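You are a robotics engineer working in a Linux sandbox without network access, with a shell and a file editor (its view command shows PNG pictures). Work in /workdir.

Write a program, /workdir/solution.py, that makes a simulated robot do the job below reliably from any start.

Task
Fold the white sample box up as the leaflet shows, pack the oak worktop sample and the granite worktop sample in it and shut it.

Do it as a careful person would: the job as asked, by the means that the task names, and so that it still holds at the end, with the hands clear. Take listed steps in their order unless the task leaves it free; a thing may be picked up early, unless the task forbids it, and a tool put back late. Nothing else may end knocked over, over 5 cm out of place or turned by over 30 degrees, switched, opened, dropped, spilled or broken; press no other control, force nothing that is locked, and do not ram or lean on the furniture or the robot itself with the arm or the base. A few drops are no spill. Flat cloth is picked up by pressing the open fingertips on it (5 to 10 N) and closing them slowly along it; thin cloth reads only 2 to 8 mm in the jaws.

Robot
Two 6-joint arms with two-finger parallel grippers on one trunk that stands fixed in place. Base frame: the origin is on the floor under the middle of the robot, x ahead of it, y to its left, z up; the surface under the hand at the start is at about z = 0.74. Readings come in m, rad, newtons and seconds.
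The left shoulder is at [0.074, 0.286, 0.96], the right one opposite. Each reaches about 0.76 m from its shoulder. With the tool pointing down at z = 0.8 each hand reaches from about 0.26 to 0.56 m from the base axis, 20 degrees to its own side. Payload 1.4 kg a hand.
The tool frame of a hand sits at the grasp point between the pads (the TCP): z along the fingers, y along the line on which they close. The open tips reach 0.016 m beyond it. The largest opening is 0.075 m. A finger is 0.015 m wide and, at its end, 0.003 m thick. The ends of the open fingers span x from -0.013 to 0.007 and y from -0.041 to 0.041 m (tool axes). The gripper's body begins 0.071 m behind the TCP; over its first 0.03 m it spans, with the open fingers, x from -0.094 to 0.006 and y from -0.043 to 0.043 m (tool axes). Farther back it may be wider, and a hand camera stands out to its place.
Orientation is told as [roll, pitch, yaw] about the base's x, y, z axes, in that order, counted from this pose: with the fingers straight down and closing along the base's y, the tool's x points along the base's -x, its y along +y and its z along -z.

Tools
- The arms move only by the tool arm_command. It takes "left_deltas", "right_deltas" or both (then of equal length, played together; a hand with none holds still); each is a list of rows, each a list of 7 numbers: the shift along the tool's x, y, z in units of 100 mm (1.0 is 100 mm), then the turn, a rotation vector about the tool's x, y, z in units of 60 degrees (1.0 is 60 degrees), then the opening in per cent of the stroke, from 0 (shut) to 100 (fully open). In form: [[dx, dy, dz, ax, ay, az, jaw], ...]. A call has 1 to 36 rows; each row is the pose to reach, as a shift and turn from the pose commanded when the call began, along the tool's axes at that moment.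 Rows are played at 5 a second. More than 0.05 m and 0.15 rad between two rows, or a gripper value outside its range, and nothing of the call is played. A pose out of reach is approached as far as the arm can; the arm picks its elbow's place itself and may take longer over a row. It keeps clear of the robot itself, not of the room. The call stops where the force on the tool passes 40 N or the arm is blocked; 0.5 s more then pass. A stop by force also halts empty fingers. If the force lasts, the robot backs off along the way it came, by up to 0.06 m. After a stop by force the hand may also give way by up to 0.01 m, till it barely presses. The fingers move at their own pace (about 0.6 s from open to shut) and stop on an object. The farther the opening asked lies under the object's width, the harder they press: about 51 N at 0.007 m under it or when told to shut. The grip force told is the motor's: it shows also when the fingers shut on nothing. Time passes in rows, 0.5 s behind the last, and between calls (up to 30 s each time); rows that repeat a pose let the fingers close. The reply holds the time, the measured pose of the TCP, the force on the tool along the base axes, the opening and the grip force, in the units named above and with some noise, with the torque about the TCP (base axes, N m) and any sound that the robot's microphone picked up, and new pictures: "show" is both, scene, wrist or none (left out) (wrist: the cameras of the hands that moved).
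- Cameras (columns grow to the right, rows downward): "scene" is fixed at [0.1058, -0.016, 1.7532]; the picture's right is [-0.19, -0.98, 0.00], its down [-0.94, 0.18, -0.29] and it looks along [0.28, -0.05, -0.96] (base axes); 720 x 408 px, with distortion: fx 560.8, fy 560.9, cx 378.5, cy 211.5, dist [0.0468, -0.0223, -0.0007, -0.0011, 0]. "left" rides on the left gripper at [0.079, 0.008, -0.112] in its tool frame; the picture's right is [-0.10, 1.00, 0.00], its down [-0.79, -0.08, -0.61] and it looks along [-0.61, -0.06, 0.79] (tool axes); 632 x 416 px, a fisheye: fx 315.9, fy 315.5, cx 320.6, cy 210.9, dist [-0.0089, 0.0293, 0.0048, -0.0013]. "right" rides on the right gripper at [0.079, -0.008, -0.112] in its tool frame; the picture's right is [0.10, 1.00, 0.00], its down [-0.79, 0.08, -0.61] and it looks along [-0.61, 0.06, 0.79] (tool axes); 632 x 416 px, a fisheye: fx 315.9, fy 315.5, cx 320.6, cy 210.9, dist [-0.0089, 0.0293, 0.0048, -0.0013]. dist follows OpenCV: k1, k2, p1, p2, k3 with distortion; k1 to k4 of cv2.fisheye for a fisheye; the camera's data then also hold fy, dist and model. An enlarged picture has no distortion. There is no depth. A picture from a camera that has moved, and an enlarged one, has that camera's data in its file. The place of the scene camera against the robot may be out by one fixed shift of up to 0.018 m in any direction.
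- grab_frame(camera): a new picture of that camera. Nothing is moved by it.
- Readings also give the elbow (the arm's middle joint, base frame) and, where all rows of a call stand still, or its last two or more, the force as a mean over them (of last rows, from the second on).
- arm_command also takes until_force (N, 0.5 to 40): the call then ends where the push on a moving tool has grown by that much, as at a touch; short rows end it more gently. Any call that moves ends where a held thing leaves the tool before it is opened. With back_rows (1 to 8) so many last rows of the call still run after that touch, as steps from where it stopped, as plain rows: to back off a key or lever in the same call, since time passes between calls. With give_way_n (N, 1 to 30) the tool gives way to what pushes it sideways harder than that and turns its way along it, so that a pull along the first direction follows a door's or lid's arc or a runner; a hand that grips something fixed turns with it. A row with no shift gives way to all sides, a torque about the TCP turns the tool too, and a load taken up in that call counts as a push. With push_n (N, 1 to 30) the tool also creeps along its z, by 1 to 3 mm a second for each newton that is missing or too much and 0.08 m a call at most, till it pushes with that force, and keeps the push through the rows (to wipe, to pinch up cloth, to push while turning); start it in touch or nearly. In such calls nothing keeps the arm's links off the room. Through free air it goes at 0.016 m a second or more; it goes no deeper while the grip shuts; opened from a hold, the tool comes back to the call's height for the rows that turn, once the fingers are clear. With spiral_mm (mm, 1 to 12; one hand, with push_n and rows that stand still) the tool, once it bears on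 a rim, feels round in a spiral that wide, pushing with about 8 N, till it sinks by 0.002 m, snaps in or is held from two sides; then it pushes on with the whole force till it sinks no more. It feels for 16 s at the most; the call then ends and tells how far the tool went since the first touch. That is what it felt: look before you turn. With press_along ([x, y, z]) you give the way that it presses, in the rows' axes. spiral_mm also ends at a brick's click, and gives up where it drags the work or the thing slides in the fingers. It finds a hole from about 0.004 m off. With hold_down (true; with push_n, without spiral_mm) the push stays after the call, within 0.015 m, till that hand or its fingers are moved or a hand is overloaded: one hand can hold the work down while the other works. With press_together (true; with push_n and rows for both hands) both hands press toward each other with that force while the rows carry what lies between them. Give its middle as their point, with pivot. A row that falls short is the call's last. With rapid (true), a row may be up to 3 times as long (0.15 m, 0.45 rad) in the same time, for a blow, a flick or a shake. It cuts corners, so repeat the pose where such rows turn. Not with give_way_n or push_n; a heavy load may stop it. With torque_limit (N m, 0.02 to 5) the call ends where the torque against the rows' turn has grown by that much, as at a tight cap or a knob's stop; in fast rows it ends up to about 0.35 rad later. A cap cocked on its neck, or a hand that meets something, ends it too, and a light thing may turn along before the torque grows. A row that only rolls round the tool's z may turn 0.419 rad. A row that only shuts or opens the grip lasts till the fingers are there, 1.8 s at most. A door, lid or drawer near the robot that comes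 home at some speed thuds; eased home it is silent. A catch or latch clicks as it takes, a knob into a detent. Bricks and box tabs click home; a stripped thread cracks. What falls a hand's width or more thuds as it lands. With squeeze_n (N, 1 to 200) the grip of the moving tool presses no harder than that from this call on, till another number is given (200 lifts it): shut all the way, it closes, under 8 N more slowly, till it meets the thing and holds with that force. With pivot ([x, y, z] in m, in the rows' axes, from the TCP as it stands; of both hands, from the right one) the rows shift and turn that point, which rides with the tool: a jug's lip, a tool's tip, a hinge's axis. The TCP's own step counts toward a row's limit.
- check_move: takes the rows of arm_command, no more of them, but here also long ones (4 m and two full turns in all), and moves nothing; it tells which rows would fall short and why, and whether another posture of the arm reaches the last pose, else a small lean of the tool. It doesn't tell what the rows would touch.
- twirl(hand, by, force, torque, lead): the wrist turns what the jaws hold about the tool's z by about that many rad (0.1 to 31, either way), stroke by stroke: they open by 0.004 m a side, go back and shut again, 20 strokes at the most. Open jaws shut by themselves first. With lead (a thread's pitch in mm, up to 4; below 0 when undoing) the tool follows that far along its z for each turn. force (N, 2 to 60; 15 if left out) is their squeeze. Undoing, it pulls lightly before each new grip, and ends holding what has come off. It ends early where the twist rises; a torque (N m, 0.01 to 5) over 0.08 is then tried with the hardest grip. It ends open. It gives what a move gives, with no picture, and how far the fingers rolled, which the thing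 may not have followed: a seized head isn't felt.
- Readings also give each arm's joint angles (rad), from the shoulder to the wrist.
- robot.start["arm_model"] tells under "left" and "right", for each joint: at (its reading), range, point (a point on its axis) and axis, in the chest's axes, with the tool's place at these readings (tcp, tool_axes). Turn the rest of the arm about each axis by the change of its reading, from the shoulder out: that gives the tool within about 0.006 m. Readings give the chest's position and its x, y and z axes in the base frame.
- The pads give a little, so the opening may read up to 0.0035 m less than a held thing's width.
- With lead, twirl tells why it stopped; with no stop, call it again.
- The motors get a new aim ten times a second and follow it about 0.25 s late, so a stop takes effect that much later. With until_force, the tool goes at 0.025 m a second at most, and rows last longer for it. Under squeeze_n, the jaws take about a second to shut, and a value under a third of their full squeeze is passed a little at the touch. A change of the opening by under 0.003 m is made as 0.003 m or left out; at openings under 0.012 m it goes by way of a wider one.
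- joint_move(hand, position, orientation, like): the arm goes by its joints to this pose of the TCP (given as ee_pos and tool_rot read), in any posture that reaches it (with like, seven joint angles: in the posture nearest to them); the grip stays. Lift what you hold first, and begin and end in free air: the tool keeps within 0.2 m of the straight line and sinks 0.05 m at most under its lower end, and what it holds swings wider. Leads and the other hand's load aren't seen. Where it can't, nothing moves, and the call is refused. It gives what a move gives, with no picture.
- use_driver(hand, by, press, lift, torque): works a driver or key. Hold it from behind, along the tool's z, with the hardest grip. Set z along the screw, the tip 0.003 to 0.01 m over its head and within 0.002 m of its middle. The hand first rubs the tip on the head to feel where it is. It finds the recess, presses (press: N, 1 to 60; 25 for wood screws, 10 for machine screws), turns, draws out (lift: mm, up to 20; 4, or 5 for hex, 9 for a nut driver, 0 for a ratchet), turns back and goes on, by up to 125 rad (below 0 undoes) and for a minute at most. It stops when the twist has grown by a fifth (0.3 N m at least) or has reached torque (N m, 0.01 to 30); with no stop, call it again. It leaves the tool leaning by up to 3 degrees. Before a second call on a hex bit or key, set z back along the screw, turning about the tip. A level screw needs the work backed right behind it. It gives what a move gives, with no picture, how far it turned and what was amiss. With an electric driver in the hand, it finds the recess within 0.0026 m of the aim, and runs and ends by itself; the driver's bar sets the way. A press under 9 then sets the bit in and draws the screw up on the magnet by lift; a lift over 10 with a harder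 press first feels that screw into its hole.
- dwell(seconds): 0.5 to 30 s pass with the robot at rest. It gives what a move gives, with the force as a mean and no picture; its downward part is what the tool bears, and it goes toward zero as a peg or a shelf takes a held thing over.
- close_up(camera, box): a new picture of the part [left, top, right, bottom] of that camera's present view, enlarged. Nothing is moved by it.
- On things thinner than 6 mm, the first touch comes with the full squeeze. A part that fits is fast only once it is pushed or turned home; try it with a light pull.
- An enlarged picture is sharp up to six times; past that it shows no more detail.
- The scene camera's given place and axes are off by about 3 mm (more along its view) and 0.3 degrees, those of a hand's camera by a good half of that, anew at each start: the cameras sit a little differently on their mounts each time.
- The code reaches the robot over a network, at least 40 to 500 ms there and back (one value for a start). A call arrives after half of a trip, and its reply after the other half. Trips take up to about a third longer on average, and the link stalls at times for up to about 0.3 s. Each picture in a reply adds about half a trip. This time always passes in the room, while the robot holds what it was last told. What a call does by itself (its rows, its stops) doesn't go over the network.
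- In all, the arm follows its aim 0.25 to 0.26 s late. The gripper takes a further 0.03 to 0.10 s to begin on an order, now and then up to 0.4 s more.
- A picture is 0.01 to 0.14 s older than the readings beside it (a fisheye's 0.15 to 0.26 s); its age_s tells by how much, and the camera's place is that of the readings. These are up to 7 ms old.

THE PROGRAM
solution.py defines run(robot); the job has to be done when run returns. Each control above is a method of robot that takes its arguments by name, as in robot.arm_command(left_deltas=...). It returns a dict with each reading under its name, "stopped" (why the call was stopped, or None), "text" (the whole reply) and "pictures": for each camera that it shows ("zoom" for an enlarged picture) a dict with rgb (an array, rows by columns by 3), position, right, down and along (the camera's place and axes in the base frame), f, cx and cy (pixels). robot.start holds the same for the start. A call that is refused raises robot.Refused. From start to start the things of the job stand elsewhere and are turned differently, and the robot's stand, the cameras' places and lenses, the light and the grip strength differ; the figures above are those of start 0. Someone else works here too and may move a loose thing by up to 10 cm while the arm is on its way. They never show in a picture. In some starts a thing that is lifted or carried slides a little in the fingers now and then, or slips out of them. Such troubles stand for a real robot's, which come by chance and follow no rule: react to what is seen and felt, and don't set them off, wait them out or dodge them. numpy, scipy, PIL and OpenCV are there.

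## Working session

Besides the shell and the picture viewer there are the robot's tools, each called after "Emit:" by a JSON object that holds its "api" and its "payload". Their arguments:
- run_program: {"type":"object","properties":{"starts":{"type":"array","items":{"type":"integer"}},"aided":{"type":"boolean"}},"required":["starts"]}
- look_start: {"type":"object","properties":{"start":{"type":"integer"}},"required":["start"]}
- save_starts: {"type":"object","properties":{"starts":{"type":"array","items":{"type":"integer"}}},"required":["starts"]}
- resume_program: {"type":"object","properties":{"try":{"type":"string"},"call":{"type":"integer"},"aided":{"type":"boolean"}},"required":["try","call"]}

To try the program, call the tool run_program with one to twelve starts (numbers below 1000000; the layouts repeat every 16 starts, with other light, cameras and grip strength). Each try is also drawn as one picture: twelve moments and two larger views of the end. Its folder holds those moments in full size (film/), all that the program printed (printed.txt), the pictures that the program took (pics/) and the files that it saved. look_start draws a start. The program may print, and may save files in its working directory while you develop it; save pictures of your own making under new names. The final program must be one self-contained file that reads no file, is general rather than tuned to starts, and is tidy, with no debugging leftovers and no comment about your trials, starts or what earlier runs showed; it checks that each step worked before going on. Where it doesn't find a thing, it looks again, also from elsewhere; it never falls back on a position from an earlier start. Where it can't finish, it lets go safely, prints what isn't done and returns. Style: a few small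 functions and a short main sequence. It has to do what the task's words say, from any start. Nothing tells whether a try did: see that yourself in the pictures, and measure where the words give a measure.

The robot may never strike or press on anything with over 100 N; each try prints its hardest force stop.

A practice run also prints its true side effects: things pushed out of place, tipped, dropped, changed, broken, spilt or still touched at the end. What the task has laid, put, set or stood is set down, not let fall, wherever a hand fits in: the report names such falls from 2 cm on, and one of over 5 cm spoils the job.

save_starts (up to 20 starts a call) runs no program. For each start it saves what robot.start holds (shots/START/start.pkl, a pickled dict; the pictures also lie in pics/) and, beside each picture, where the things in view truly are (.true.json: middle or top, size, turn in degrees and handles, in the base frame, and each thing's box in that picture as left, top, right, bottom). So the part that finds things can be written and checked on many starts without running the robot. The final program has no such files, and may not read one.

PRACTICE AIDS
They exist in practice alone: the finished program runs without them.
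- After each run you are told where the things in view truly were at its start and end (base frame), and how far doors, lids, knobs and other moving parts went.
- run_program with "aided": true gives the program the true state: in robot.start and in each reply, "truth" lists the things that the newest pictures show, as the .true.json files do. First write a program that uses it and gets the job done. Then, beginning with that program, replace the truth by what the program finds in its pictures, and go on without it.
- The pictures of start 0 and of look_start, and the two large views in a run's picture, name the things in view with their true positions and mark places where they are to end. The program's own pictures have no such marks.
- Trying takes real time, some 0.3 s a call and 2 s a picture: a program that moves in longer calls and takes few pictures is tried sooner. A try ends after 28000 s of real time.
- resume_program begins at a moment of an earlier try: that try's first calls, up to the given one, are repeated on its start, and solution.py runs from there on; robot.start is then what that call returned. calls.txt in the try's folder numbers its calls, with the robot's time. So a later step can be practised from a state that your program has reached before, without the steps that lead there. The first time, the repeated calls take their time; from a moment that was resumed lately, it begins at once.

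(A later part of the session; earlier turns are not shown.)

```bash
cd /workdir/dev; ls; wc lib.py; cat lib.py
```

```text
an1.py
an2.py
an3.py
an4.py
an5.py
base.py
cal
e1.py
e2.py
e3.py
e4.py
e5.py
e6.py
e7.py
e8.py
e9.py
f1.py
f2.py
f3.py
f4.py
f5.py
fitcam.py
geo.py
kin.py
lib.py
mont.py
t.py
top.py
  289   851 16961 lib.py
import cv2, numpy as np, pickle, os, json
from scipy.spatial.transform import Rotation as Rot
from scipy.ndimage import map_coordinates, gaussian_filter1d
from scipy.optimize import least_squares
np.set_printoptions(precision=1, suppress=True, linewidth=200)
DOWN = np.diag([-1.0, 1.0, -1.0]); TIP = 0.016; TABLE=0.74; D=np.radians
def rv(v): return Rot.from_rotvec(v).as_matrix()
def logR(R): return Rot.from_matrix(R).as_rotvec()
def rpy2R(r): return Rot.from_euler('xyz', r).as_matrix() @ DOWN
def R2rpy(R): return Rot.from_matrix(R @ DOWN).as_euler('xyz')
def Rz(a): return rv([0,0,a])
def unit(v): v=np.array(v,float); return v/np.linalg.norm(v)
def frame(z, x):
    z=unit(z); x=unit(np.array(x,float)-z*(z@np.array(x,float))); return np.c_[x,np.cross(z,x),z]
SGN={'left':1,'right':-1}
R00=np.array([[0,0,1.],[0,1,0],[-1,0,0]])
LIM=np.array([[-2.5,2.5],[-1.536,2.059],[-1.536,1.483],[-1.536,1.536],[-1.536,1.536],[-2.059,2.059]])
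KP=np.array([80,80,80,10,10,10.]); DB=np.array([4,11,11,6,6,7])*1e-3
def theta(h,q):
    s=SGN[h]; return np.array([-s*q[0],q[1],q[3]-np.pi/2,q[4],s*(q[5]-np.pi/2),-s*q[6]])
def qof(h,t):
    s=SGN[h]; return [float(v) for v in (-s*t[0],t[1],0,t[2]+np.pi/2,t[3],s*t[4]+np.pi/2,-s*t[5])]
def fk(h,t,pts=False):
    R=Rz(t[0]);p=np.array([0.06,0.3*SGN[h],0.96]);P=[p]
    for d,a in (([0.02,0,0],[0,t[1],0]),([0,0,0.264],[0,t[2],0]),([0.245,0,0.06],[0,t[3],0]),([0.074,0,0],[0,0,t[4]]),([0.035,0,0],[t[5],0,0])):
        p=p+R@d;R=R@rv(a);P.append(p)
    p=p+R@[0.1313,0,-0.044]
    return (p,R@R00,np.array(P)) if pts else (p,R@R00)
def ik(h,p,R):
    w=p-0.044*R[:,0]-0.1663*R[:,2]-[0.06,0.3*SGN[h],0.96]
    t1=np.arctan2(w[1],w[0])
    a,t5,t6=Rot.from_matrix(Rz(-t1)@R@R00.T).as_euler('YZX')
    if a<-1.5: a+=2*np.pi
    r,z=np.hypot(w[0],w[1])-0.02-0.074*np.cos(a),w[2]+0.074*np.sin(a)
    L1,L2=0.264,np.hypot(0.245,0.06);c=(r*r+z*z-L1*L1-L2*L2)/(2*L1*L2)
    if abs(c)>1: return None
    e=np.arccos(c);t2=np.arctan2(r,z)-np.arctan2(L2*np.sin(e),L1+L2*c);t3=e-np.arctan2(0.245,0.06)
    return np.array([t1,t2,t3,a-t2-t3,t5,t6])
def margin(h,p,R):
    t=ik(h,p,R)
    return -1 if t is None else float(np.min(np.minimum(t-LIM[:,0],LIM[:,1]-t)))
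def jac(h,t,pt=None):
    p,R,P=fk(h,t,True); pt=p if pt is None else pt
    Q=Rz(t[0]);y=Q[:,1];Q=Q@rv([0,t[1]+t[2]+t[3],0])
    ax=np.array([[0,0,1.],y,y,y,Q[:,2],R[:,2]])
    return np.vstack([np.cross(ax,pt-P).T,ax.T])
def project(c,P):
    d=np.asarray(P,float)-np.asarray(c['position'])
    x,y,z=d@np.asarray(c['right']),d@np.asarray(c['down']),d@np.asarray(c['along'])
    k=c.get('dist')
    if c.get('model')=='fisheye':
        r=np.hypot(x,y)+1e-12;t=np.arctan2(r,z);t2=t*t
        s=t*(1+t2*(k[0]+t2*(k[1]+t2*(k[2]+t2*k[3]))))/r
        a,b=x*s,y*s
    else:
        a,b=x/z,y/z
        if k is not None:
            r2=a*a+b*b;s=1+r2*(k[0]+r2*(k[1]+r2*k[4]))
            a,b=a*s+2*k[2]*a*b+k[3]*(r2+2*a*a),b*s+k[2]*(r2+2*b*b)+2*k[3]*a*b
    return np.stack([a*c['f']+c['cx'],b*c.get('fy',c['f'])+c['cy']],-1)
HALF=np.array([(0,-181),(31,-181),(34,-184),(63,-184),(66,-181),(81.5,-181),(83.5,-127.5),(88.5,-127.5),(88.5,-80),(90,-80),(90,-134),(124,-134),(134.5,-114),(134.5,-74.5),(136.5,-74.5),(136.5,74.5),(134.5,74.5),(134.5,112),(124,131),(90,131),(90,80),(87.5,80),(87.5,127.5),(83,127.5),(83,133.5),(90,134.5),(100,141),(110,154),(124,178),(124,249),(83,264),(83,271.5),(78,271.5),(66,312),(0,312)])/1000
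OUT=np.vstack([HALF,(HALF*[-1,1])[::-1]])
def outline_samples(step=0.004):
    P=[];N=[]
    for a,b in zip(OUT,np.roll(OUT,-1,0)):
        L=np.linalg.norm(b-a)
        if L<0.012 or (abs(abs(a[0])-0.089)<0.0018 and abs(a[0]-b[0])<1e-6): continue
        t=(b-a)/L
        for s in np.arange(0.003,L-0.002,step): P.append(a+t*s);N.append([t[1],-t[0]])
    return np.array(P),np.array(N)
SP,SN=outline_samples()
def moved(c,x,piv):
    Q=rv(x[3:6]);d=dict(c)
    d['position']=Q@(np.array(c['position'])-piv)+piv+x[:3]
    for k in('right','down','along'): d[k]=Q@np.array(c[k])
    return d
def fitview(c,C,yaw,piv,x=None,ranges=(30,20,12,7,4,3,3)):
    img=cv2.GaussianBlur(c['rgb'][...,2].astype('f4'),(0,0),0.8)
    P=np.c_[SP,np.full(len(SP),0.0028)]@Rz(yaw).T+[C[0],C[1],TABLE];N=np.c_[SN,np.zeros(len(SP))]@Rz(yaw).T
    T=np.cross([0,0,1],N)
    x=np.zeros(6) if x is None else x.copy()
    H,W_=img.shape
    for rng in ranges:
        cm=moved(c,x,piv);uv=project(cm,P);t=project(cm,P+T*1e-3)-uv;t/=np.linalg.norm(t,axis=1)[:,None]
        n=np.c_[t[:,1],-t[:,0]];n*=np.sign(((project(cm,P+N*1e-3)-uv)*n).sum(1))[:,None]
        s=np.arange(-rng-4,rng+4.01,0.5);Q=uv[:,None]+n[:,None]*s[None,:,None]
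        pr=map_coordinates(img,[Q[...,1],Q[...,0]],order=1,mode='nearest')
        gr=-gaussian_filter1d(pr,1.5,axis=1,order=1)*2
        inner=np.roll(pr,7,1);outer=np.roll(pr,-7,1)
        ok0=(uv[:,0]>3)&(uv[:,0]<W_-4)&(uv[:,1]>3)&(uv[:,1]<H-4)
        white=np.percentile(pr[ok0],80) if ok0.sum()>10 else 200
        gr[(inner<0.7*white)|(outer<0.22*white)]=0;gr[:,:8]=0;gr[:,-8:]=0
        k=gr.argmax(1).clip(1,len(s)-2);i=np.arange(len(k));g0=gr[i,k]
        d=s[k]+0.5*np.clip(0.5*(gr[i,k-1]-gr[i,k+1])/(gr[i,k-1]-2*g0+gr[i,k+1]-1e-9),-0.5,0.5)
        ok=ok0&(g0>0.04*white)
        tgt=(uv*n).sum(1)+d
        f=lambda x:((project(moved(c,x,piv),P[ok])*n[ok]).sum(1)-tgt[ok])
        for it in range(5):
            r=f(x);J=np.stack([(f(x+e*1e-5)-r)/1e-5 for e in np.eye(6)],1)
            sc=max(0.5,rng/5);w=1/(1+(r/sc)**2)**(1 if rng>6 else 2)
            Pr=np.diag(1/np.array([0.02]*3+[0.1]*3)**2)*sc**2
            A=J.T@(J*w[:,None])+Pr;x=x-np.linalg.solve(A,J.T@(w*r)+Pr@x)
    return x,int((np.abs(r)<1).sum()),np.linalg.inv(A)
class Arm:
    def __init__(s,g,h):
        s.g,s.h=g,h; s.off=np.zeros(6); s.shift=np.zeros(3); s.cam=np.zeros(6)
        s.cmd=s.read()+(100.,); s.F=np.zeros(3); s.aim=None; s.sg=np.zeros(6)
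    def read(s): return np.array(s.g.last[s.h+'_ee_pos']),rpy2R(s.g.last[s.h+'_tool_rot'])
    def joints(s):
        t=ik(s.h,*s.read())
        return theta(s.h,s.g.last[s.h+'_joint angles']) if t is None else t
    def pose(s):
        p,R=fk(s.h,s.joints()+s.off); return p+s.shift,R
    def solve(s,p,R):
        t=ik(s.h,p-s.shift,R)
        if t is None or (t-s.off<LIM[:,0]).any() or (t-s.off>LIM[:,1]).any(): raise ValueError(f'unreachable {s.h} {1e3*p} {None if t is None else np.degrees(t)}')
        return t-s.off
    def camera(s,c):
        p0,R0=s.read();p,R=s.pose();Q=R@rv(s.cam[3:])@R0.T;d=dict(c)
        d['position']=p+R@(R0.T@(c['position']-p0)+s.cam[:3])
        for k in('right','down','along'): d[k]=Q@c[k]
        return d
    def rows(s,wps,f=(0,0,TIP),step=0.02,astep=0.1):
        f0=np.array(f,float);h=s.h
        tp=s.joints();pt,R0=s.aim or s.pose();p0=pt+R0@f0;j0=s.cmd[2];F0=s.F;rows=[];sg=s.sg
        for w in wps:
            p,R,j,F,n,f=(list(w)+[None]*6)[:6]
            p=p0 if p is None else np.array(p,float);R=R0 if R is None else R;j=j0 if j is None else j;f=f0 if f is None else np.array(f,float)
            F=np.zeros(3) if F is None else np.array(F,float);a=logR(R@R0.T)
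            n=int(max(n or 1,np.ceil(np.linalg.norm(p-p0)/step-1e-6),np.ceil(np.linalg.norm(a)/astep-1e-6),np.ceil(np.linalg.norm(F-F0)/5)))
            for i in range(1,n+1):
                u=i/n;pi=p0+(p-p0)*u;Ri=rv(a*u)@R0;Fi=F0+(F-F0)*u;fi=f0+(f-f0)*u
                t=s.solve(pi-Ri@fi,Ri)
                d=t-tp;sg=np.where(np.abs(d)>3e-4,np.clip(d/0.002,-1,1),sg);tp=t
                rows.append(fk(h,t+DB*sg+jac(h,t,fk(h,t)[0]+Ri@fi)[:3].T@Fi/KP)+(j0+(j-j0)*u,))
            p0,R0,j0,F0,f0=p,R,j,F,f
        s.aim=(p0-R0@f0,R0);s.F=F0;s.sg=sg
        out=[];prev=s.cmd
        for r in rows:
            a=logR(r[1]@prev[1].T)
            n=int(max(1,np.ceil(np.linalg.norm(r[0]-prev[0])/0.048),np.ceil(np.linalg.norm(a)/0.145)))
            out+=[(prev[0]+(r[0]-prev[0])*i/n,rv(a*i/n)@prev[1],r[2]) for i in range(1,n+1)];prev=r
        return out
    def move(s,wps,f=(0,0,TIP),step=0.02,**kw): return s.g.play({s:s.rows(wps,f,step)},**kw)
    def jump(s,p,R,f=(0,0,TIP)):
        p=np.array(p,float)-R@np.array(f,float);t=s.solve(p,R);pc,Rc=fk(s.h,t)
        r=s.g.r.joint_move(hand=s.h,position=[float(x) for x in pc],orientation=[float(x) for x in R2rpy(Rc)],like=qof(s.h,t))
        s.cmd=(pc,Rc,s.cmd[2]);s.aim=(p,R);s.F=np.zeros(3);s.sg=np.zeros(6)
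        return s.g.rec(r)
    def look(s): return s.camera(s.g.rec(s.g.r.grab_frame(camera=s.h))['pictures'][s.h])
    def rp(s,tag='',f=(0,0,TIP)):
        p,R=s.pose();g=s.g;q=g.B.T@(p+R@np.array(f)-g.C)*1e3
        e=np.degrees(logR(R@s.aim[1].T)) if s.aim else np.zeros(3)
        print(f"[{g.n}] {tag} {s.h[0].upper()} tip {q} F {g.B.T@g.last[s.h+'_force']} rot {g.B.T@e} o {g.last[s.h+'_opening']*1e3:.1f}")
class Rig:
    def __init__(s,robot):
        s.r=robot;s.last=robot.start;s.n=0;s.log=[];s.sc=robot.start['pictures'].get('scene')
        s.L,s.R=Arm(s,'left'),Arm(s,'right');s.C=np.zeros(3);s.B=np.eye(3);s.mem={}
    def state(s): return pickle.dumps(([{k:v for k,v in vars(a).items() if k!='g'} for a in (s.L,s.R)],s.C,s.B,{k:v for k,v in s.last.items() if k not in('pictures','arm_model')},s.mem))
    def rec(s,r):
        s.n+=1
        if 'left_ee_pos' in r: s.last=r
        s.log.append(s.state());return r
    def mark(s): s.log[-1]=s.state()
    def play(s,paths,show='none',**kw):
        n=max(len(v) for v in paths.values())
        paths={a:v+[v[-1]]*(n-len(v)) for a,v in paths.items()}
        for i in range(0,n,36):
            arg={}
            for a,v in paths.items():
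                p0,R0,_=a.cmd
                arg[a.h+'_deltas']=[[*map(float,R0.T@(p-p0)*10),*map(float,logR(R0.T@R)/(np.pi/3)),float(j)] for p,R,j in v[i:i+36]]
            r=s.r.arm_command(show=show if i+36>=n else 'none',**arg,**kw);s.last=r
            bad=r['stopped'] or 'out of reach' in r['text']
            for a,v in paths.items():
                a.cmd=v[i:i+36][-1]
                if bad: a.cmd=a.read()+(a.cmd[2],);a.aim=None;a.F=np.zeros(3)
            s.rec(r)
            if bad: print('STOPPED',r['stopped'],[l for l in r['text'].split('\n') if 'out of reach' in l]);break
        return r
    def W(s,x,y,z): return s.C+s.B@np.array([x,y,z])*1e-3
    def V(s,x,y,z): return s.B@np.array([x,y,z],float)
    def zoom(s,P,half=0.12):
        c=s.sc;u,v=project(c,P);w=half/((np.array(P)-c['position'])@c['along'])*c['f'];H,W=c['rgb'].shape[:2]
        return s.rec(s.r.close_up(camera='scene',box=[int(max(0,u-w*1.75)),int(max(0,v-w)),int(min(W-1,u+w*1.75)),int(min(H-1,v+w))]))
    def save(s): pickle.dump((s.log,s.sc),open('log.pkl','wb'))
def resume(robot,run,n):
    log,sc=pickle.load(open(f'/workdir/runs/{run}/log.pkl','rb'))
    robot.start.setdefault('pictures',{})
    arms,C,B,last,mem=pickle.loads(log[n-1])
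    st=robot.start;robot.start=dict(last,pictures={});g=Rig(robot);robot.start=st
    g.log=log[:n];g.n=n;g.sc=sc;g.C,g.B,g.mem=C,B,mem
    for a,d in zip((g.L,g.R),arms): vars(a).update(d)
    return g
def tr(r):
    T=r['truth'] if isinstance(r['truth'],list) else r['truth']['things']
    return {t['name'].replace('white sample box','box').replace('box ',''):t for t in T}
ABBR=lambda k:''.join(w[0] for w in k.split()) if ' ' in k else k
def show(g,tag='',cam='scene',upd=False):
    r=g.rec(g.r.grab_frame(camera=cam));T=tr(r);b=T.get('box');s=''
    if b:
        yaw=b['yaw'];y0=np.degrees(np.arctan2(g.B[1,0],g.B[0,0]));dy=(yaw-y0+90)%180-90
        s=f"box {1e3*g.B.T@(np.array(b['centre'])-g.C)} dyaw {dy:.0f} tilt {b['tilt']}"
        if upd: g.C=np.r_[b['centre'][:2],TABLE];g.B=Rz(D(y0+dy));g.mark()
    print(f'[{g.n}]',tag,s,' '.join(f"{ABBR(k)}={t['now']}" for k,t in T.items() if 'now' in t and abs(t['now'])>0.6))
    return T
def true_box(g):
    T=tr(g.r.start);g.C=np.r_[T['box']['centre'][:2],TABLE]
    k=[t for n,t in T.items() if n=='lid' or n=='back wall' or n=='lid flap'][0];d=np.array(k['centre'])-g.C
    y=np.degrees(np.arctan2(d[1],d[0]))-90;y0=T['box']['yaw'];g.B=Rz(D(y0+180*np.round((y-y0)/180)))
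def calibrate(g,a):
    yaw=np.arctan2(g.B[1,0],g.B[0,0]);views=[]
    base=np.array([0.06,0.3*SGN[a.h],0]);mid=g.W(0,60,0);az=np.arctan2(*(mid-base)[1::-1]);A=Rz(az);x=None
    for roll,out,side,dx,dz in ((0,.1,0,-.05,.16),(-1.3,.3,.3,-.04,.12),(-.7,.7,-.3,-.02,.09),(0,.3,.5,-.1,.08),(.7,.7,.3,-.02,.14),(1.3,.2,-.4,-.05,.1),(0,0,-.3,-.12,.09)):
        R=A@frame([out,side,-1],[-np.cos(roll),-np.sin(roll),0]);p=mid+A@[dx,0,dz]
        p[0]=max(p[0],0.28)
        for k in range(20):
            if margin(a.h,p,R)<0.12: p=p-A[:,0]*0.01
        try: a.jump(p,R,(0,0,0))
        except (g.r.Refused,ValueError): print('refused',roll);continue
        a.move([(None,None,None,None,1)])
        c=a.look();p,R=a.pose();t=a.joints()
        x,n,S=fitview(c,g.C,yaw,p)
        if n>80: views.append((t,moved(c,x,p)['position'],rv(x[3:])@R@rv(a.cam[3:]),p+x[:3],S,R.T@(c['position']-p)-a.cam[:3]));solve_cal(a,views)
        print(a.h,n,x[:3]*1e3,np.degrees(x[3:]))
    r=solve_cal(a,views);print('off',np.degrees(a.off),'shift',a.shift*1e3,'cam',a.cam[:3]*1e3,np.degrees(a.cam[3:]),'res',r)
def solve_cal(a,views):
    def res(k,raw=False):
        out=[]
        for t,cpos,Qm,pp,S,cp in views:
            p,R=fk(a.h,t+k[:6]);pos=p+k[6:9]+R@(cp+k[9:12]);Q=R@rv(k[12:15])
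            e=np.r_[pos-cpos,logR(Q@Qm.T)]
            e[:3]+=np.cross(e[3:],pp-cpos)
            out.append(e if raw else np.linalg.cholesky(np.linalg.inv(S+np.diag([1e-3]*3+[3e-3]*3)**2)).T@e)
        return np.array(out) if raw else np.r_[np.concatenate(out),k/np.array([0.035]*6+[0.002]*3+[0.002]*3+[0.003]*3)]
    k=least_squares(res,np.r_[a.off,a.shift,a.cam],x_scale=0.01).x
    a.off,a.shift,a.cam=k[:6],k[6:9],k[9:];a.aim=None
    e=res(k,True);return np.r_[e[:,:3].std(0)*1e3,np.degrees(e[:,3:].std(0))]

UP=np.array([0,0,1.])
def pinch(g,a,H,u,d,top,be,flip,L=50,sq=14,pr=25,th=0,end=None):
    ax=np.cross(u,UP)
    Rt=lambda ph: rv(ax*D(ph))@rv(u*D(be))@frame(-UP,flip*ax)
    sy=np.sign(Rt(0)[:,1]@u);fx=0 if be==0 else 0.006*np.sign(-Rt(0)[2,0])
    fi=lambda o:np.array([fx,-sy*(o/2+0.0015),TIP])
    P=H-u*d*1e-3+UP*0.003;Fz=-UP*pr;ph0=-2.3 if th==0 else 0
    if np.linalg.norm(a.pose()[0]-P)>0.12: a.jump(P+UP*0.04,Rt(ph0),fi(0.075))
    a.move([(P+UP*0.01,Rt(ph0),100,None,3),(P+UP*0.01,),(P-UP*0.005,None,100,None,3),(None,),(P,None,100,Fz*0.6,3)],fi(0.075));a.rp('down',fi(0.075))
    o=min(0.075,(d+L*np.cos(D(th)))*1e-3)
    a.move([(P,None,0,Fz,1),(P,None,0,Fz,5,fi(o))],fi(0.075),squeeze_n=sq);a.rp('squeeze',fi(g.last[a.h+'_opening']))
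    o=g.last[a.h+'_opening'];o2=o-0.005 if end is None else end*1e-3
    a.move([(P,Rt(top),0,Fz,5,fi(o2)),(P,None,0,Fz,2)],fi(o));o=g.last[a.h+'_opening'];a.rp(top,fi(o));show(g,cam=a.h)
    a.move([(P,None,100,Fz*0.4,4,fi(0.075)),(P+UP*0.015,None,100,None,2),(P+UP*0.03+u*0.0,Rt(0),100,None,2)],fi(o))
    return show(g,'free',cam=a.h,upd=True)
def touch(a,P,R,force,jaw,f=(0,0,TIP),high=0.05):
    if np.linalg.norm(a.pose()[0]-P)>0.1 or np.linalg.norm(logR(a.pose()[1]@R.T))>0.5: a.jump(P+UP*high,R,f)
    a.move([(P+UP*0.012,R,jaw,None,3),(None,),(P-UP*0.005,None,None,None,3),(None,),(P,None,None,-UP*force,3)],f)
def lift(a,dz=0.06,f=(0,0,TIP)):
    p,R=a.pose();a.aim=(p,R);p=p+R@np.array(f,float);a.move([(p,None,None,None,3),(p+UP*dz,)],f)
def sweep(a,H,u,n,L,h,face,th0,th1,R,f,k=0.32,rest=None,ds=18,pre=2.0,dbg=None,t=0.0015,back=True):
    """turn a panel (hinge H, flat along u, turning towards n) with the finger point f"""
    U=lambda s:u*np.cos(D(s))+n*np.sin(D(s));N=lambda s:U(s+90);f=np.array(f,float)
    rest=th0 if rest is None else rest;A=lambda s:np.c_[N(s),U(s),np.cross(u,n)]
    def force(s,bias):
        r=L-h*np.clip((s-face+20)/25,0,1)
        return A(s)@(bias+[k*D(s-max(rest,0.6*(s-10)))/r,-pre*np.clip((80-s)/30,0,1),0])
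    spot=lambda s:H+U(s)*L-U(max(s,face))*h-N(s)*t
    S=np.arange(th0-20,th1+25,0.5);PS=np.array([spot(s) for s in S]);now=th0;bias=np.zeros(3)
    for i in range(18):
        aim=min(now+ds,th1)
        a.move([(spot(s)+force(s,bias)*FLEX,R,None,force(s,bias)) for s in np.linspace(now,aim,4)[1:]],f)
        p,Q=a.pose();p=p+Q@f-force(aim,bias)*FLEX;now=S[np.argmin(np.linalg.norm(PS-p,axis=1))]
        J=jac(a.h,a.joints(),p)[:3];e=spot(aim)-p
        if dbg: print(f'   aim {aim:.0f} now {now:.0f} F {A(aim).T@force(aim,bias)} e {A(aim).T@e*1e3}',end=' ');dbg()
        if now>th1-3: break
        db=A(aim).T@(np.linalg.solve((J/KP)@J.T,e))*0.6;db*=min(1,2.5/np.linalg.norm(db))
        if now<face-20: db[1]=0
        bias=np.clip(bias*[1,0.7,0.7]+db,-6,6)
    if back:
        back=0.6*(now-10)-12
        a.move([(spot(s),R,None,force(max(s,back+12),0)*0.5) for s in np.linspace(now,back,6)[1:]],f)
    return now
FLEX=0.0004
def run(robot):
    import traceback
    g=resume(robot,*FROM) if FROM else Rig(robot)
    try: main(g,g.W,g.V,g.L,g.R)
    except Exception: print(traceback.format_exc(limit=-2)[-500:])
    g.save()
```

```bash
cd /workdir/dev; cat f5.py; cat geo.py; cat mont.py; ls ../runs | tail -8; ls ../runs/031_start8
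```

```text
FROM=('019_start8',45)
def main(g,W,V,L,R):
    a=R
    for y,be,ph in ((-40,0,10),(-20,-20,10),(20,0,25)):
        u=V(-1,0,0);ax=np.cross(u,UP);flip=-1
        Rt=lambda ph: rv(ax*D(ph))@rv(u*D(be))@frame(-UP,flip*ax)
        sy=np.sign(Rt(0)[:,1]@u);fx=0 if be==0 else 0.006*np.sign(-Rt(0)[2,0])
        fi=lambda o:np.array([fx,-sy*(o/2+0.0015),TIP])
        P=W(-65,y,3);Fz=-UP*22
        touch(a,P,Rt(-2.3),14,100,fi(0.075))
        a.move([(P,None,0,Fz,1),(P,None,0,Fz,5,fi(0.068))],fi(0.075),squeeze_n=11);o=g.last['right_opening']
        a.move([(P,Rt(ph),0,Fz,3)],fi(o));a.rp(ph,fi(o));show(g,cam='right')
        for sq in (13,15,17,19,22,25,29):
            a.move([(P,None,0,Fz,3)],fi(o),squeeze_n=sq);print(sq,g.last['right_grasp_force'],g.last['right_opening'],g.last['right_force'])
            if g.last['right_opening']<0.05: break
        o=g.last['right_opening'];show(g,cam='right')
        a.move([(P,None,100,Fz*0.4,4,fi(0.075)),(P+UP*0.015,None,100,None,2),(P+UP*0.04,Rt(0),100,None,2)],fi(o));show(g,'free',cam='right',upd=True)
import numpy as np, cv2, json, pickle
from scipy.spatial.transform import Rotation as Rot
def project(c,P):
    d=np.asarray(P,float)-np.asarray(c['position'])
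    x,y,z=d@np.asarray(c['right']),d@np.asarray(c['down']),d@np.asarray(c['along'])
    k=c.get('dist')
    if c.get('model')=='fisheye':
        r=np.hypot(x,y)+1e-12;t=np.arctan2(r,z);t2=t*t
        s=t*(1+t2*(k[0]+t2*(k[1]+t2*(k[2]+t2*k[3]))))/r
        a,b=x*s,y*s
    else:
        a,b=x/z,y/z
        if k is not None:
            r2=a*a+b*b;s=1+r2*(k[0]+r2*(k[1]+r2*k[4]))
            a,b=a*s+2*k[2]*a*b+k[3]*(r2+2*a*a),b*s+k[2]*(r2+2*b*b)+2*k[3]*a*b
    return np.stack([a*c['f']+c['cx'],b*c.get('fy',c['f'])+c['cy']],-1)
HALF=np.array([(0,-181),(31,-181),(34,-184),(63,-184),(66,-181),(81.5,-181),(83.5,-127.5),(88.5,-127.5),(88.5,-80),(90,-80),(90,-134),(124,-134),(134.5,-114),(134.5,-74.5),(136.5,-74.5),(136.5,74.5),(134.5,74.5),(134.5,112),(124,131),(90,131),(90,80),(87.5,80),(87.5,127.5),(83,127.5),(83,133.5),(90,134.5),(100,141),(110,154),(124,178),(124,249),(83,264),(83,271.5),(78,271.5),(66,312),(0,312)])/1000
OUT=np.vstack([HALF,(HALF*[-1,1])[::-1]])
def truth(s):
    T={}
    for c in ['scene','left','right']:
        for t in json.load(open(f'/workdir/shots/{s}/pics/000_{c}.true.json'))['things']: T[t['name']]=t
    C=np.array(T['white sample box']['centre'])
    d=np.array(T['white sample box lid flap']['centre'])-C
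    return C,np.arctan2(d[1],d[0])-np.pi/2,T
def dense(P,n=10):
    return np.vstack([np.linspace(a,b,n,endpoint=False) for a,b in zip(P,np.roll(P,-1,0))])
def draw(im,uv,col=(0,0,255),close=True):
    cv2.polylines(im,[np.round(uv*16).astype(np.int32)],close,col,1,cv2.LINE_AA,4)
def Rz(a): return Rot.from_euler('z',a).as_matrix()
import sys,cv2,glob,numpy as np
# mont.py cols width files...
cols=int(sys.argv[1]);w=int(sys.argv[2]);fs=sys.argv[3:]
I=[]
for f in fs:
    im=cv2.imread(f);im=cv2.resize(im,(w,int(w*im.shape[0]/im.shape[1])),interpolation=cv2.INTER_AREA if w<im.shape[1] else cv2.INTER_CUBIC)
    cv2.putText(im,f.split('/')[-1][:-4],(4,16),0,0.55,(0,0,255),2);I.append(im)
h=max(i.shape[0] for i in I)
I=[np.pad(i,((0,h-i.shape[0]),(0,0),(0,0))) for i in I]
while len(I)%cols: I.append(np.zeros_like(I[0]))
cv2.imwrite('/tmp/a.png',np.vstack([np.hstack(I[i:i+cols]) for i in range(0,len(I),cols)]))
024_start8
025_start8
026_start8
027_start8
028_start8
029_start8
030_start8
031_start8
calls.txt
film
film.png
log.pkl
pics
printed.txt
solution.py
```

View /workdir/start0/pics/000_scene.png

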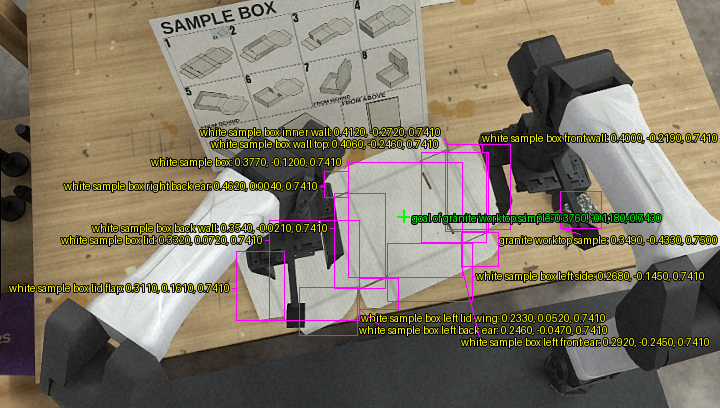

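```bash
cd /workdir/runs; ls; ls 001*/pics 002*/pics | head -60; cat 029_start8/printed.txt | tail -40; python3 -c "
import json
d=json.load(open('/workdir/shots/8/pics/000_scene.true.json'))
for t in d['things']: print(t)
"
```

```text
002_start3
003_start8
004_start8
005_start10
006_start10
007_start8
008_start8
009_start8
010_start8
011_start8
012_start8
013_start8
014_start9
015_start9
016_start1
017_start1
018_start3
019_start1
019_start8
020_start1
021_start1
022_start1
023_start8
024_start8
025_start8
026_start8
027_start8
028_start8
029_start8
030_start8
031_start8
002_start3/pics:
000_left.json
000_left.png
000_right.json
000_right.png
000_scene.json
000_scene.png
001_zoom.json
001_zoom.png
002_zoom.json
002_zoom.png
003_zoom.json
003_zoom.png
004_zoom.json
004_zoom.png
005_zoom.json
005_zoom.png
006_zoom.json
006_zoom.png
007_zoom.json
007_zoom.png
008_zoom.json
008_zoom.png
009_zoom.json
009_zoom.png
010_zoom.json
010_zoom.png
[56] hold L tip [40.  36.8  1.6] F [-0.1 -1.5 21.9] rot [1.5 1.  0.2] o 29.4
[57] start R tip [-136.9  -25.8    6.3] F [-2.1 -2.1  1.6] rot [-0.3  0.1  0.3] o 0.0
   aim 39 now 42 F 2.2 kt 0.12 off [ 0.6  1.5 -0.5] [59]  box [0. 0. 1.] dyaw 0 tilt 0 ls=36.4
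   aim 62 now 56 F 3.2 kt 0.11 off [ 0.   1.1 -0.1] [61]  box [0. 0. 1.] dyaw 0 tilt 0 ls=50.7
   aim 76 now 75 F 4.4 kt 0.12 off [-0.4  1.3  0.9] [63]  box [0. 0. 1.] dyaw 0 tilt 0 ls=71.5
   aim 95 now 123 F 6.5 kt 0.18 off [14.7  7.5 25.1] [65]  box [0. 0. 1.] dyaw 0 tilt 0 ls=52.1
   aim 143 now 153 F 7.2 kt 1.00 off [ 6.6 -5.6  3.5] [67]  box [0. 0. 1.] dyaw 0 tilt 0 ls=51.8
[70] free box [0. 0. 1.] dyaw 0 tilt 0 ls=51.8
{'name': 'white sample box', 'centre': [0.435, -0.031, 0.741], 'size': [0.173, 0.153, 0.003], 'yaw': 4.0, 'tilt': 0, 'foot_top_z': [0.74, 0.743], 'box': [349, 193, 411, 258]}
{'name': 'oak worktop sample', 'centre': [0.518, 0.355, 0.75], 'size': [0.1, 0.052, 0.02], 'yaw': 154.0, 'tilt': 0, 'foot_top_z': [0.74, 0.76]}
{'name': 'white sample box inside', 'top': [0.435, -0.03, 0.743], 'size': [0.146, 0.116], 'yaw': 4.0}
{'name': 'granite worktop sample', 'centre': [0.533, -0.407, 0.75], 'size': [0.1, 0.052, 0.02], 'yaw': 36.0, 'tilt': 0, 'foot_top_z': [0.74, 0.76], 'box': [505, 172, 544, 213]}
{'name': 'white sample box left lid wing', 'centre': [0.321, 0.162, 0.741], 'handles': [[0.305, 0.172, 0.741]], 'moves': 'turns', 'axis': [-0.07, 1.0, 0.0], 'pivot': [0.339, 0.16, 0.741], 'now': 0.0, 'shut_open': [90.0, 0.0], 'box': [276, 257, 329, 275]}
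{'name': 'white sample box left front ear', 'centre': [0.331, -0.141, 0.741], 'handles': [[0.343, -0.163, 0.741]], 'moves': 'turns', 'axis': [-1.0, -0.07, 0.0], 'pivot': [0.328, -0.112, 0.741], 'now': -0.0, 'shut_open': [90.0, 0.0], 'box': [410, 255, 435, 274]}
{'name': 'white sample box lid', 'centre': [0.421, 0.165, 0.741], 'moves': 'turns', 'axis': [1.0, 0.07, 0.0], 'pivot': [0.426, 0.094, 0.741], 'now': 0.0, 'shut_open': [90.0, 0.0], 'box': [274, 197, 331, 260]}
{'name': 'white sample box lid flap', 'centre': [0.415, 0.257, 0.741], 'handles': [[0.414, 0.27, 0.741]], 'moves': 'turns', 'axis': [1.0, 0.07, 0.0], 'pivot': [0.416, 0.237, 0.741], 'now': 0.0, 'shut_open': [90.0, 0.0], 'box': [258, 211, 275, 258]}
{'name': 'white sample box inner wall', 'centre': [0.446, -0.188, 0.741], 'handles': [[0.447, -0.204, 0.741]], 'moves': 'turns', 'axis': [-1.0, -0.07, 0.0], 'pivot': [0.444, -0.163, 0.741], 'now': 0.0, 'shut_open': [90.0, 0.0], 'box': [428, 193, 452, 254]}
{'name': 'white sample box wall top', 'centre': [0.444, -0.16, 0.741], 'moves': 'turns', 'axis': [-1.0, -0.07, 0.0], 'pivot': [0.444, -0.157, 0.741], 'now': -0.0, 'shut_open': [90.0, 0.0], 'box': [426, 193, 433, 254]}
{'name': 'white sample box left back ear', 'centre': [0.317, 0.061, 0.741], 'handles': [[0.326, 0.083, 0.741]], 'moves': 'turns', 'axis': [1.0, 0.07, 0.0], 'pivot': [0.318, 0.034, 0.741], 'now': 0.0, 'shut_open': [90.0, 0.0], 'box': [330, 259, 352, 277]}
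{'name': 'white sample box back wall', 'centre': [0.428, 0.07, 0.741], 'moves': 'turns', 'axis': [1.0, 0.07, 0.0], 'pivot': [0.43, 0.045, 0.741], 'now': -0.0, 'shut_open': [90.0, 0.0], 'box': [330, 196, 350, 259]}
{'name': 'white sample box front wall', 'centre': [0.442, -0.132, 0.741], 'moves': 'turns', 'axis': [-1.0, -0.07, 0.0], 'pivot': [0.44, -0.108, 0.741], 'now': -0.0, 'shut_open': [90.0, 0.0], 'box': [407, 192, 431, 256]}
{'name': 'white sample box left side', 'centre': [0.324, -0.039, 0.741], 'moves': 'turns', 'axis': [-0.07, 1.0, 0.0], 'pivot': [0.349, -0.037, 0.741], 'now': 0.0, 'shut_open': [90.0, 0.0], 'box': [351, 255, 412, 277]}
{'name': 'white sample box right lid wing', 'centre': [0.521, 0.176, 0.741], 'handles': [[0.535, 0.188, 0.741]], 'moves': 'turns', 'axis': [0.07, -1.0, 0.0], 'pivot': [0.503, 0.171, 0.741], 'now': 0.0, 'shut_open': [90.0, 0.0], 'box': [301, 187, 328, 199]}
{'name': 'white sample box right back ear', 'centre': [0.539, 0.077, 0.741], 'handles': [[0.533, 0.097, 0.741]], 'moves': 'turns', 'axis': [1.0, 0.07, 0.0], 'pivot': [0.541, 0.049, 0.741], 'now': 0.0, 'shut_open': [90.0, 0.0], 'box': [329, 180, 350, 196]}ls: cannot access '001*/pics': No such file or directory
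```

```bash
cd /workdir/dev; python3 mont.py 4 400 ../runs/002_start3/pics/0*_zoom.png
```

```text
(no output)
```

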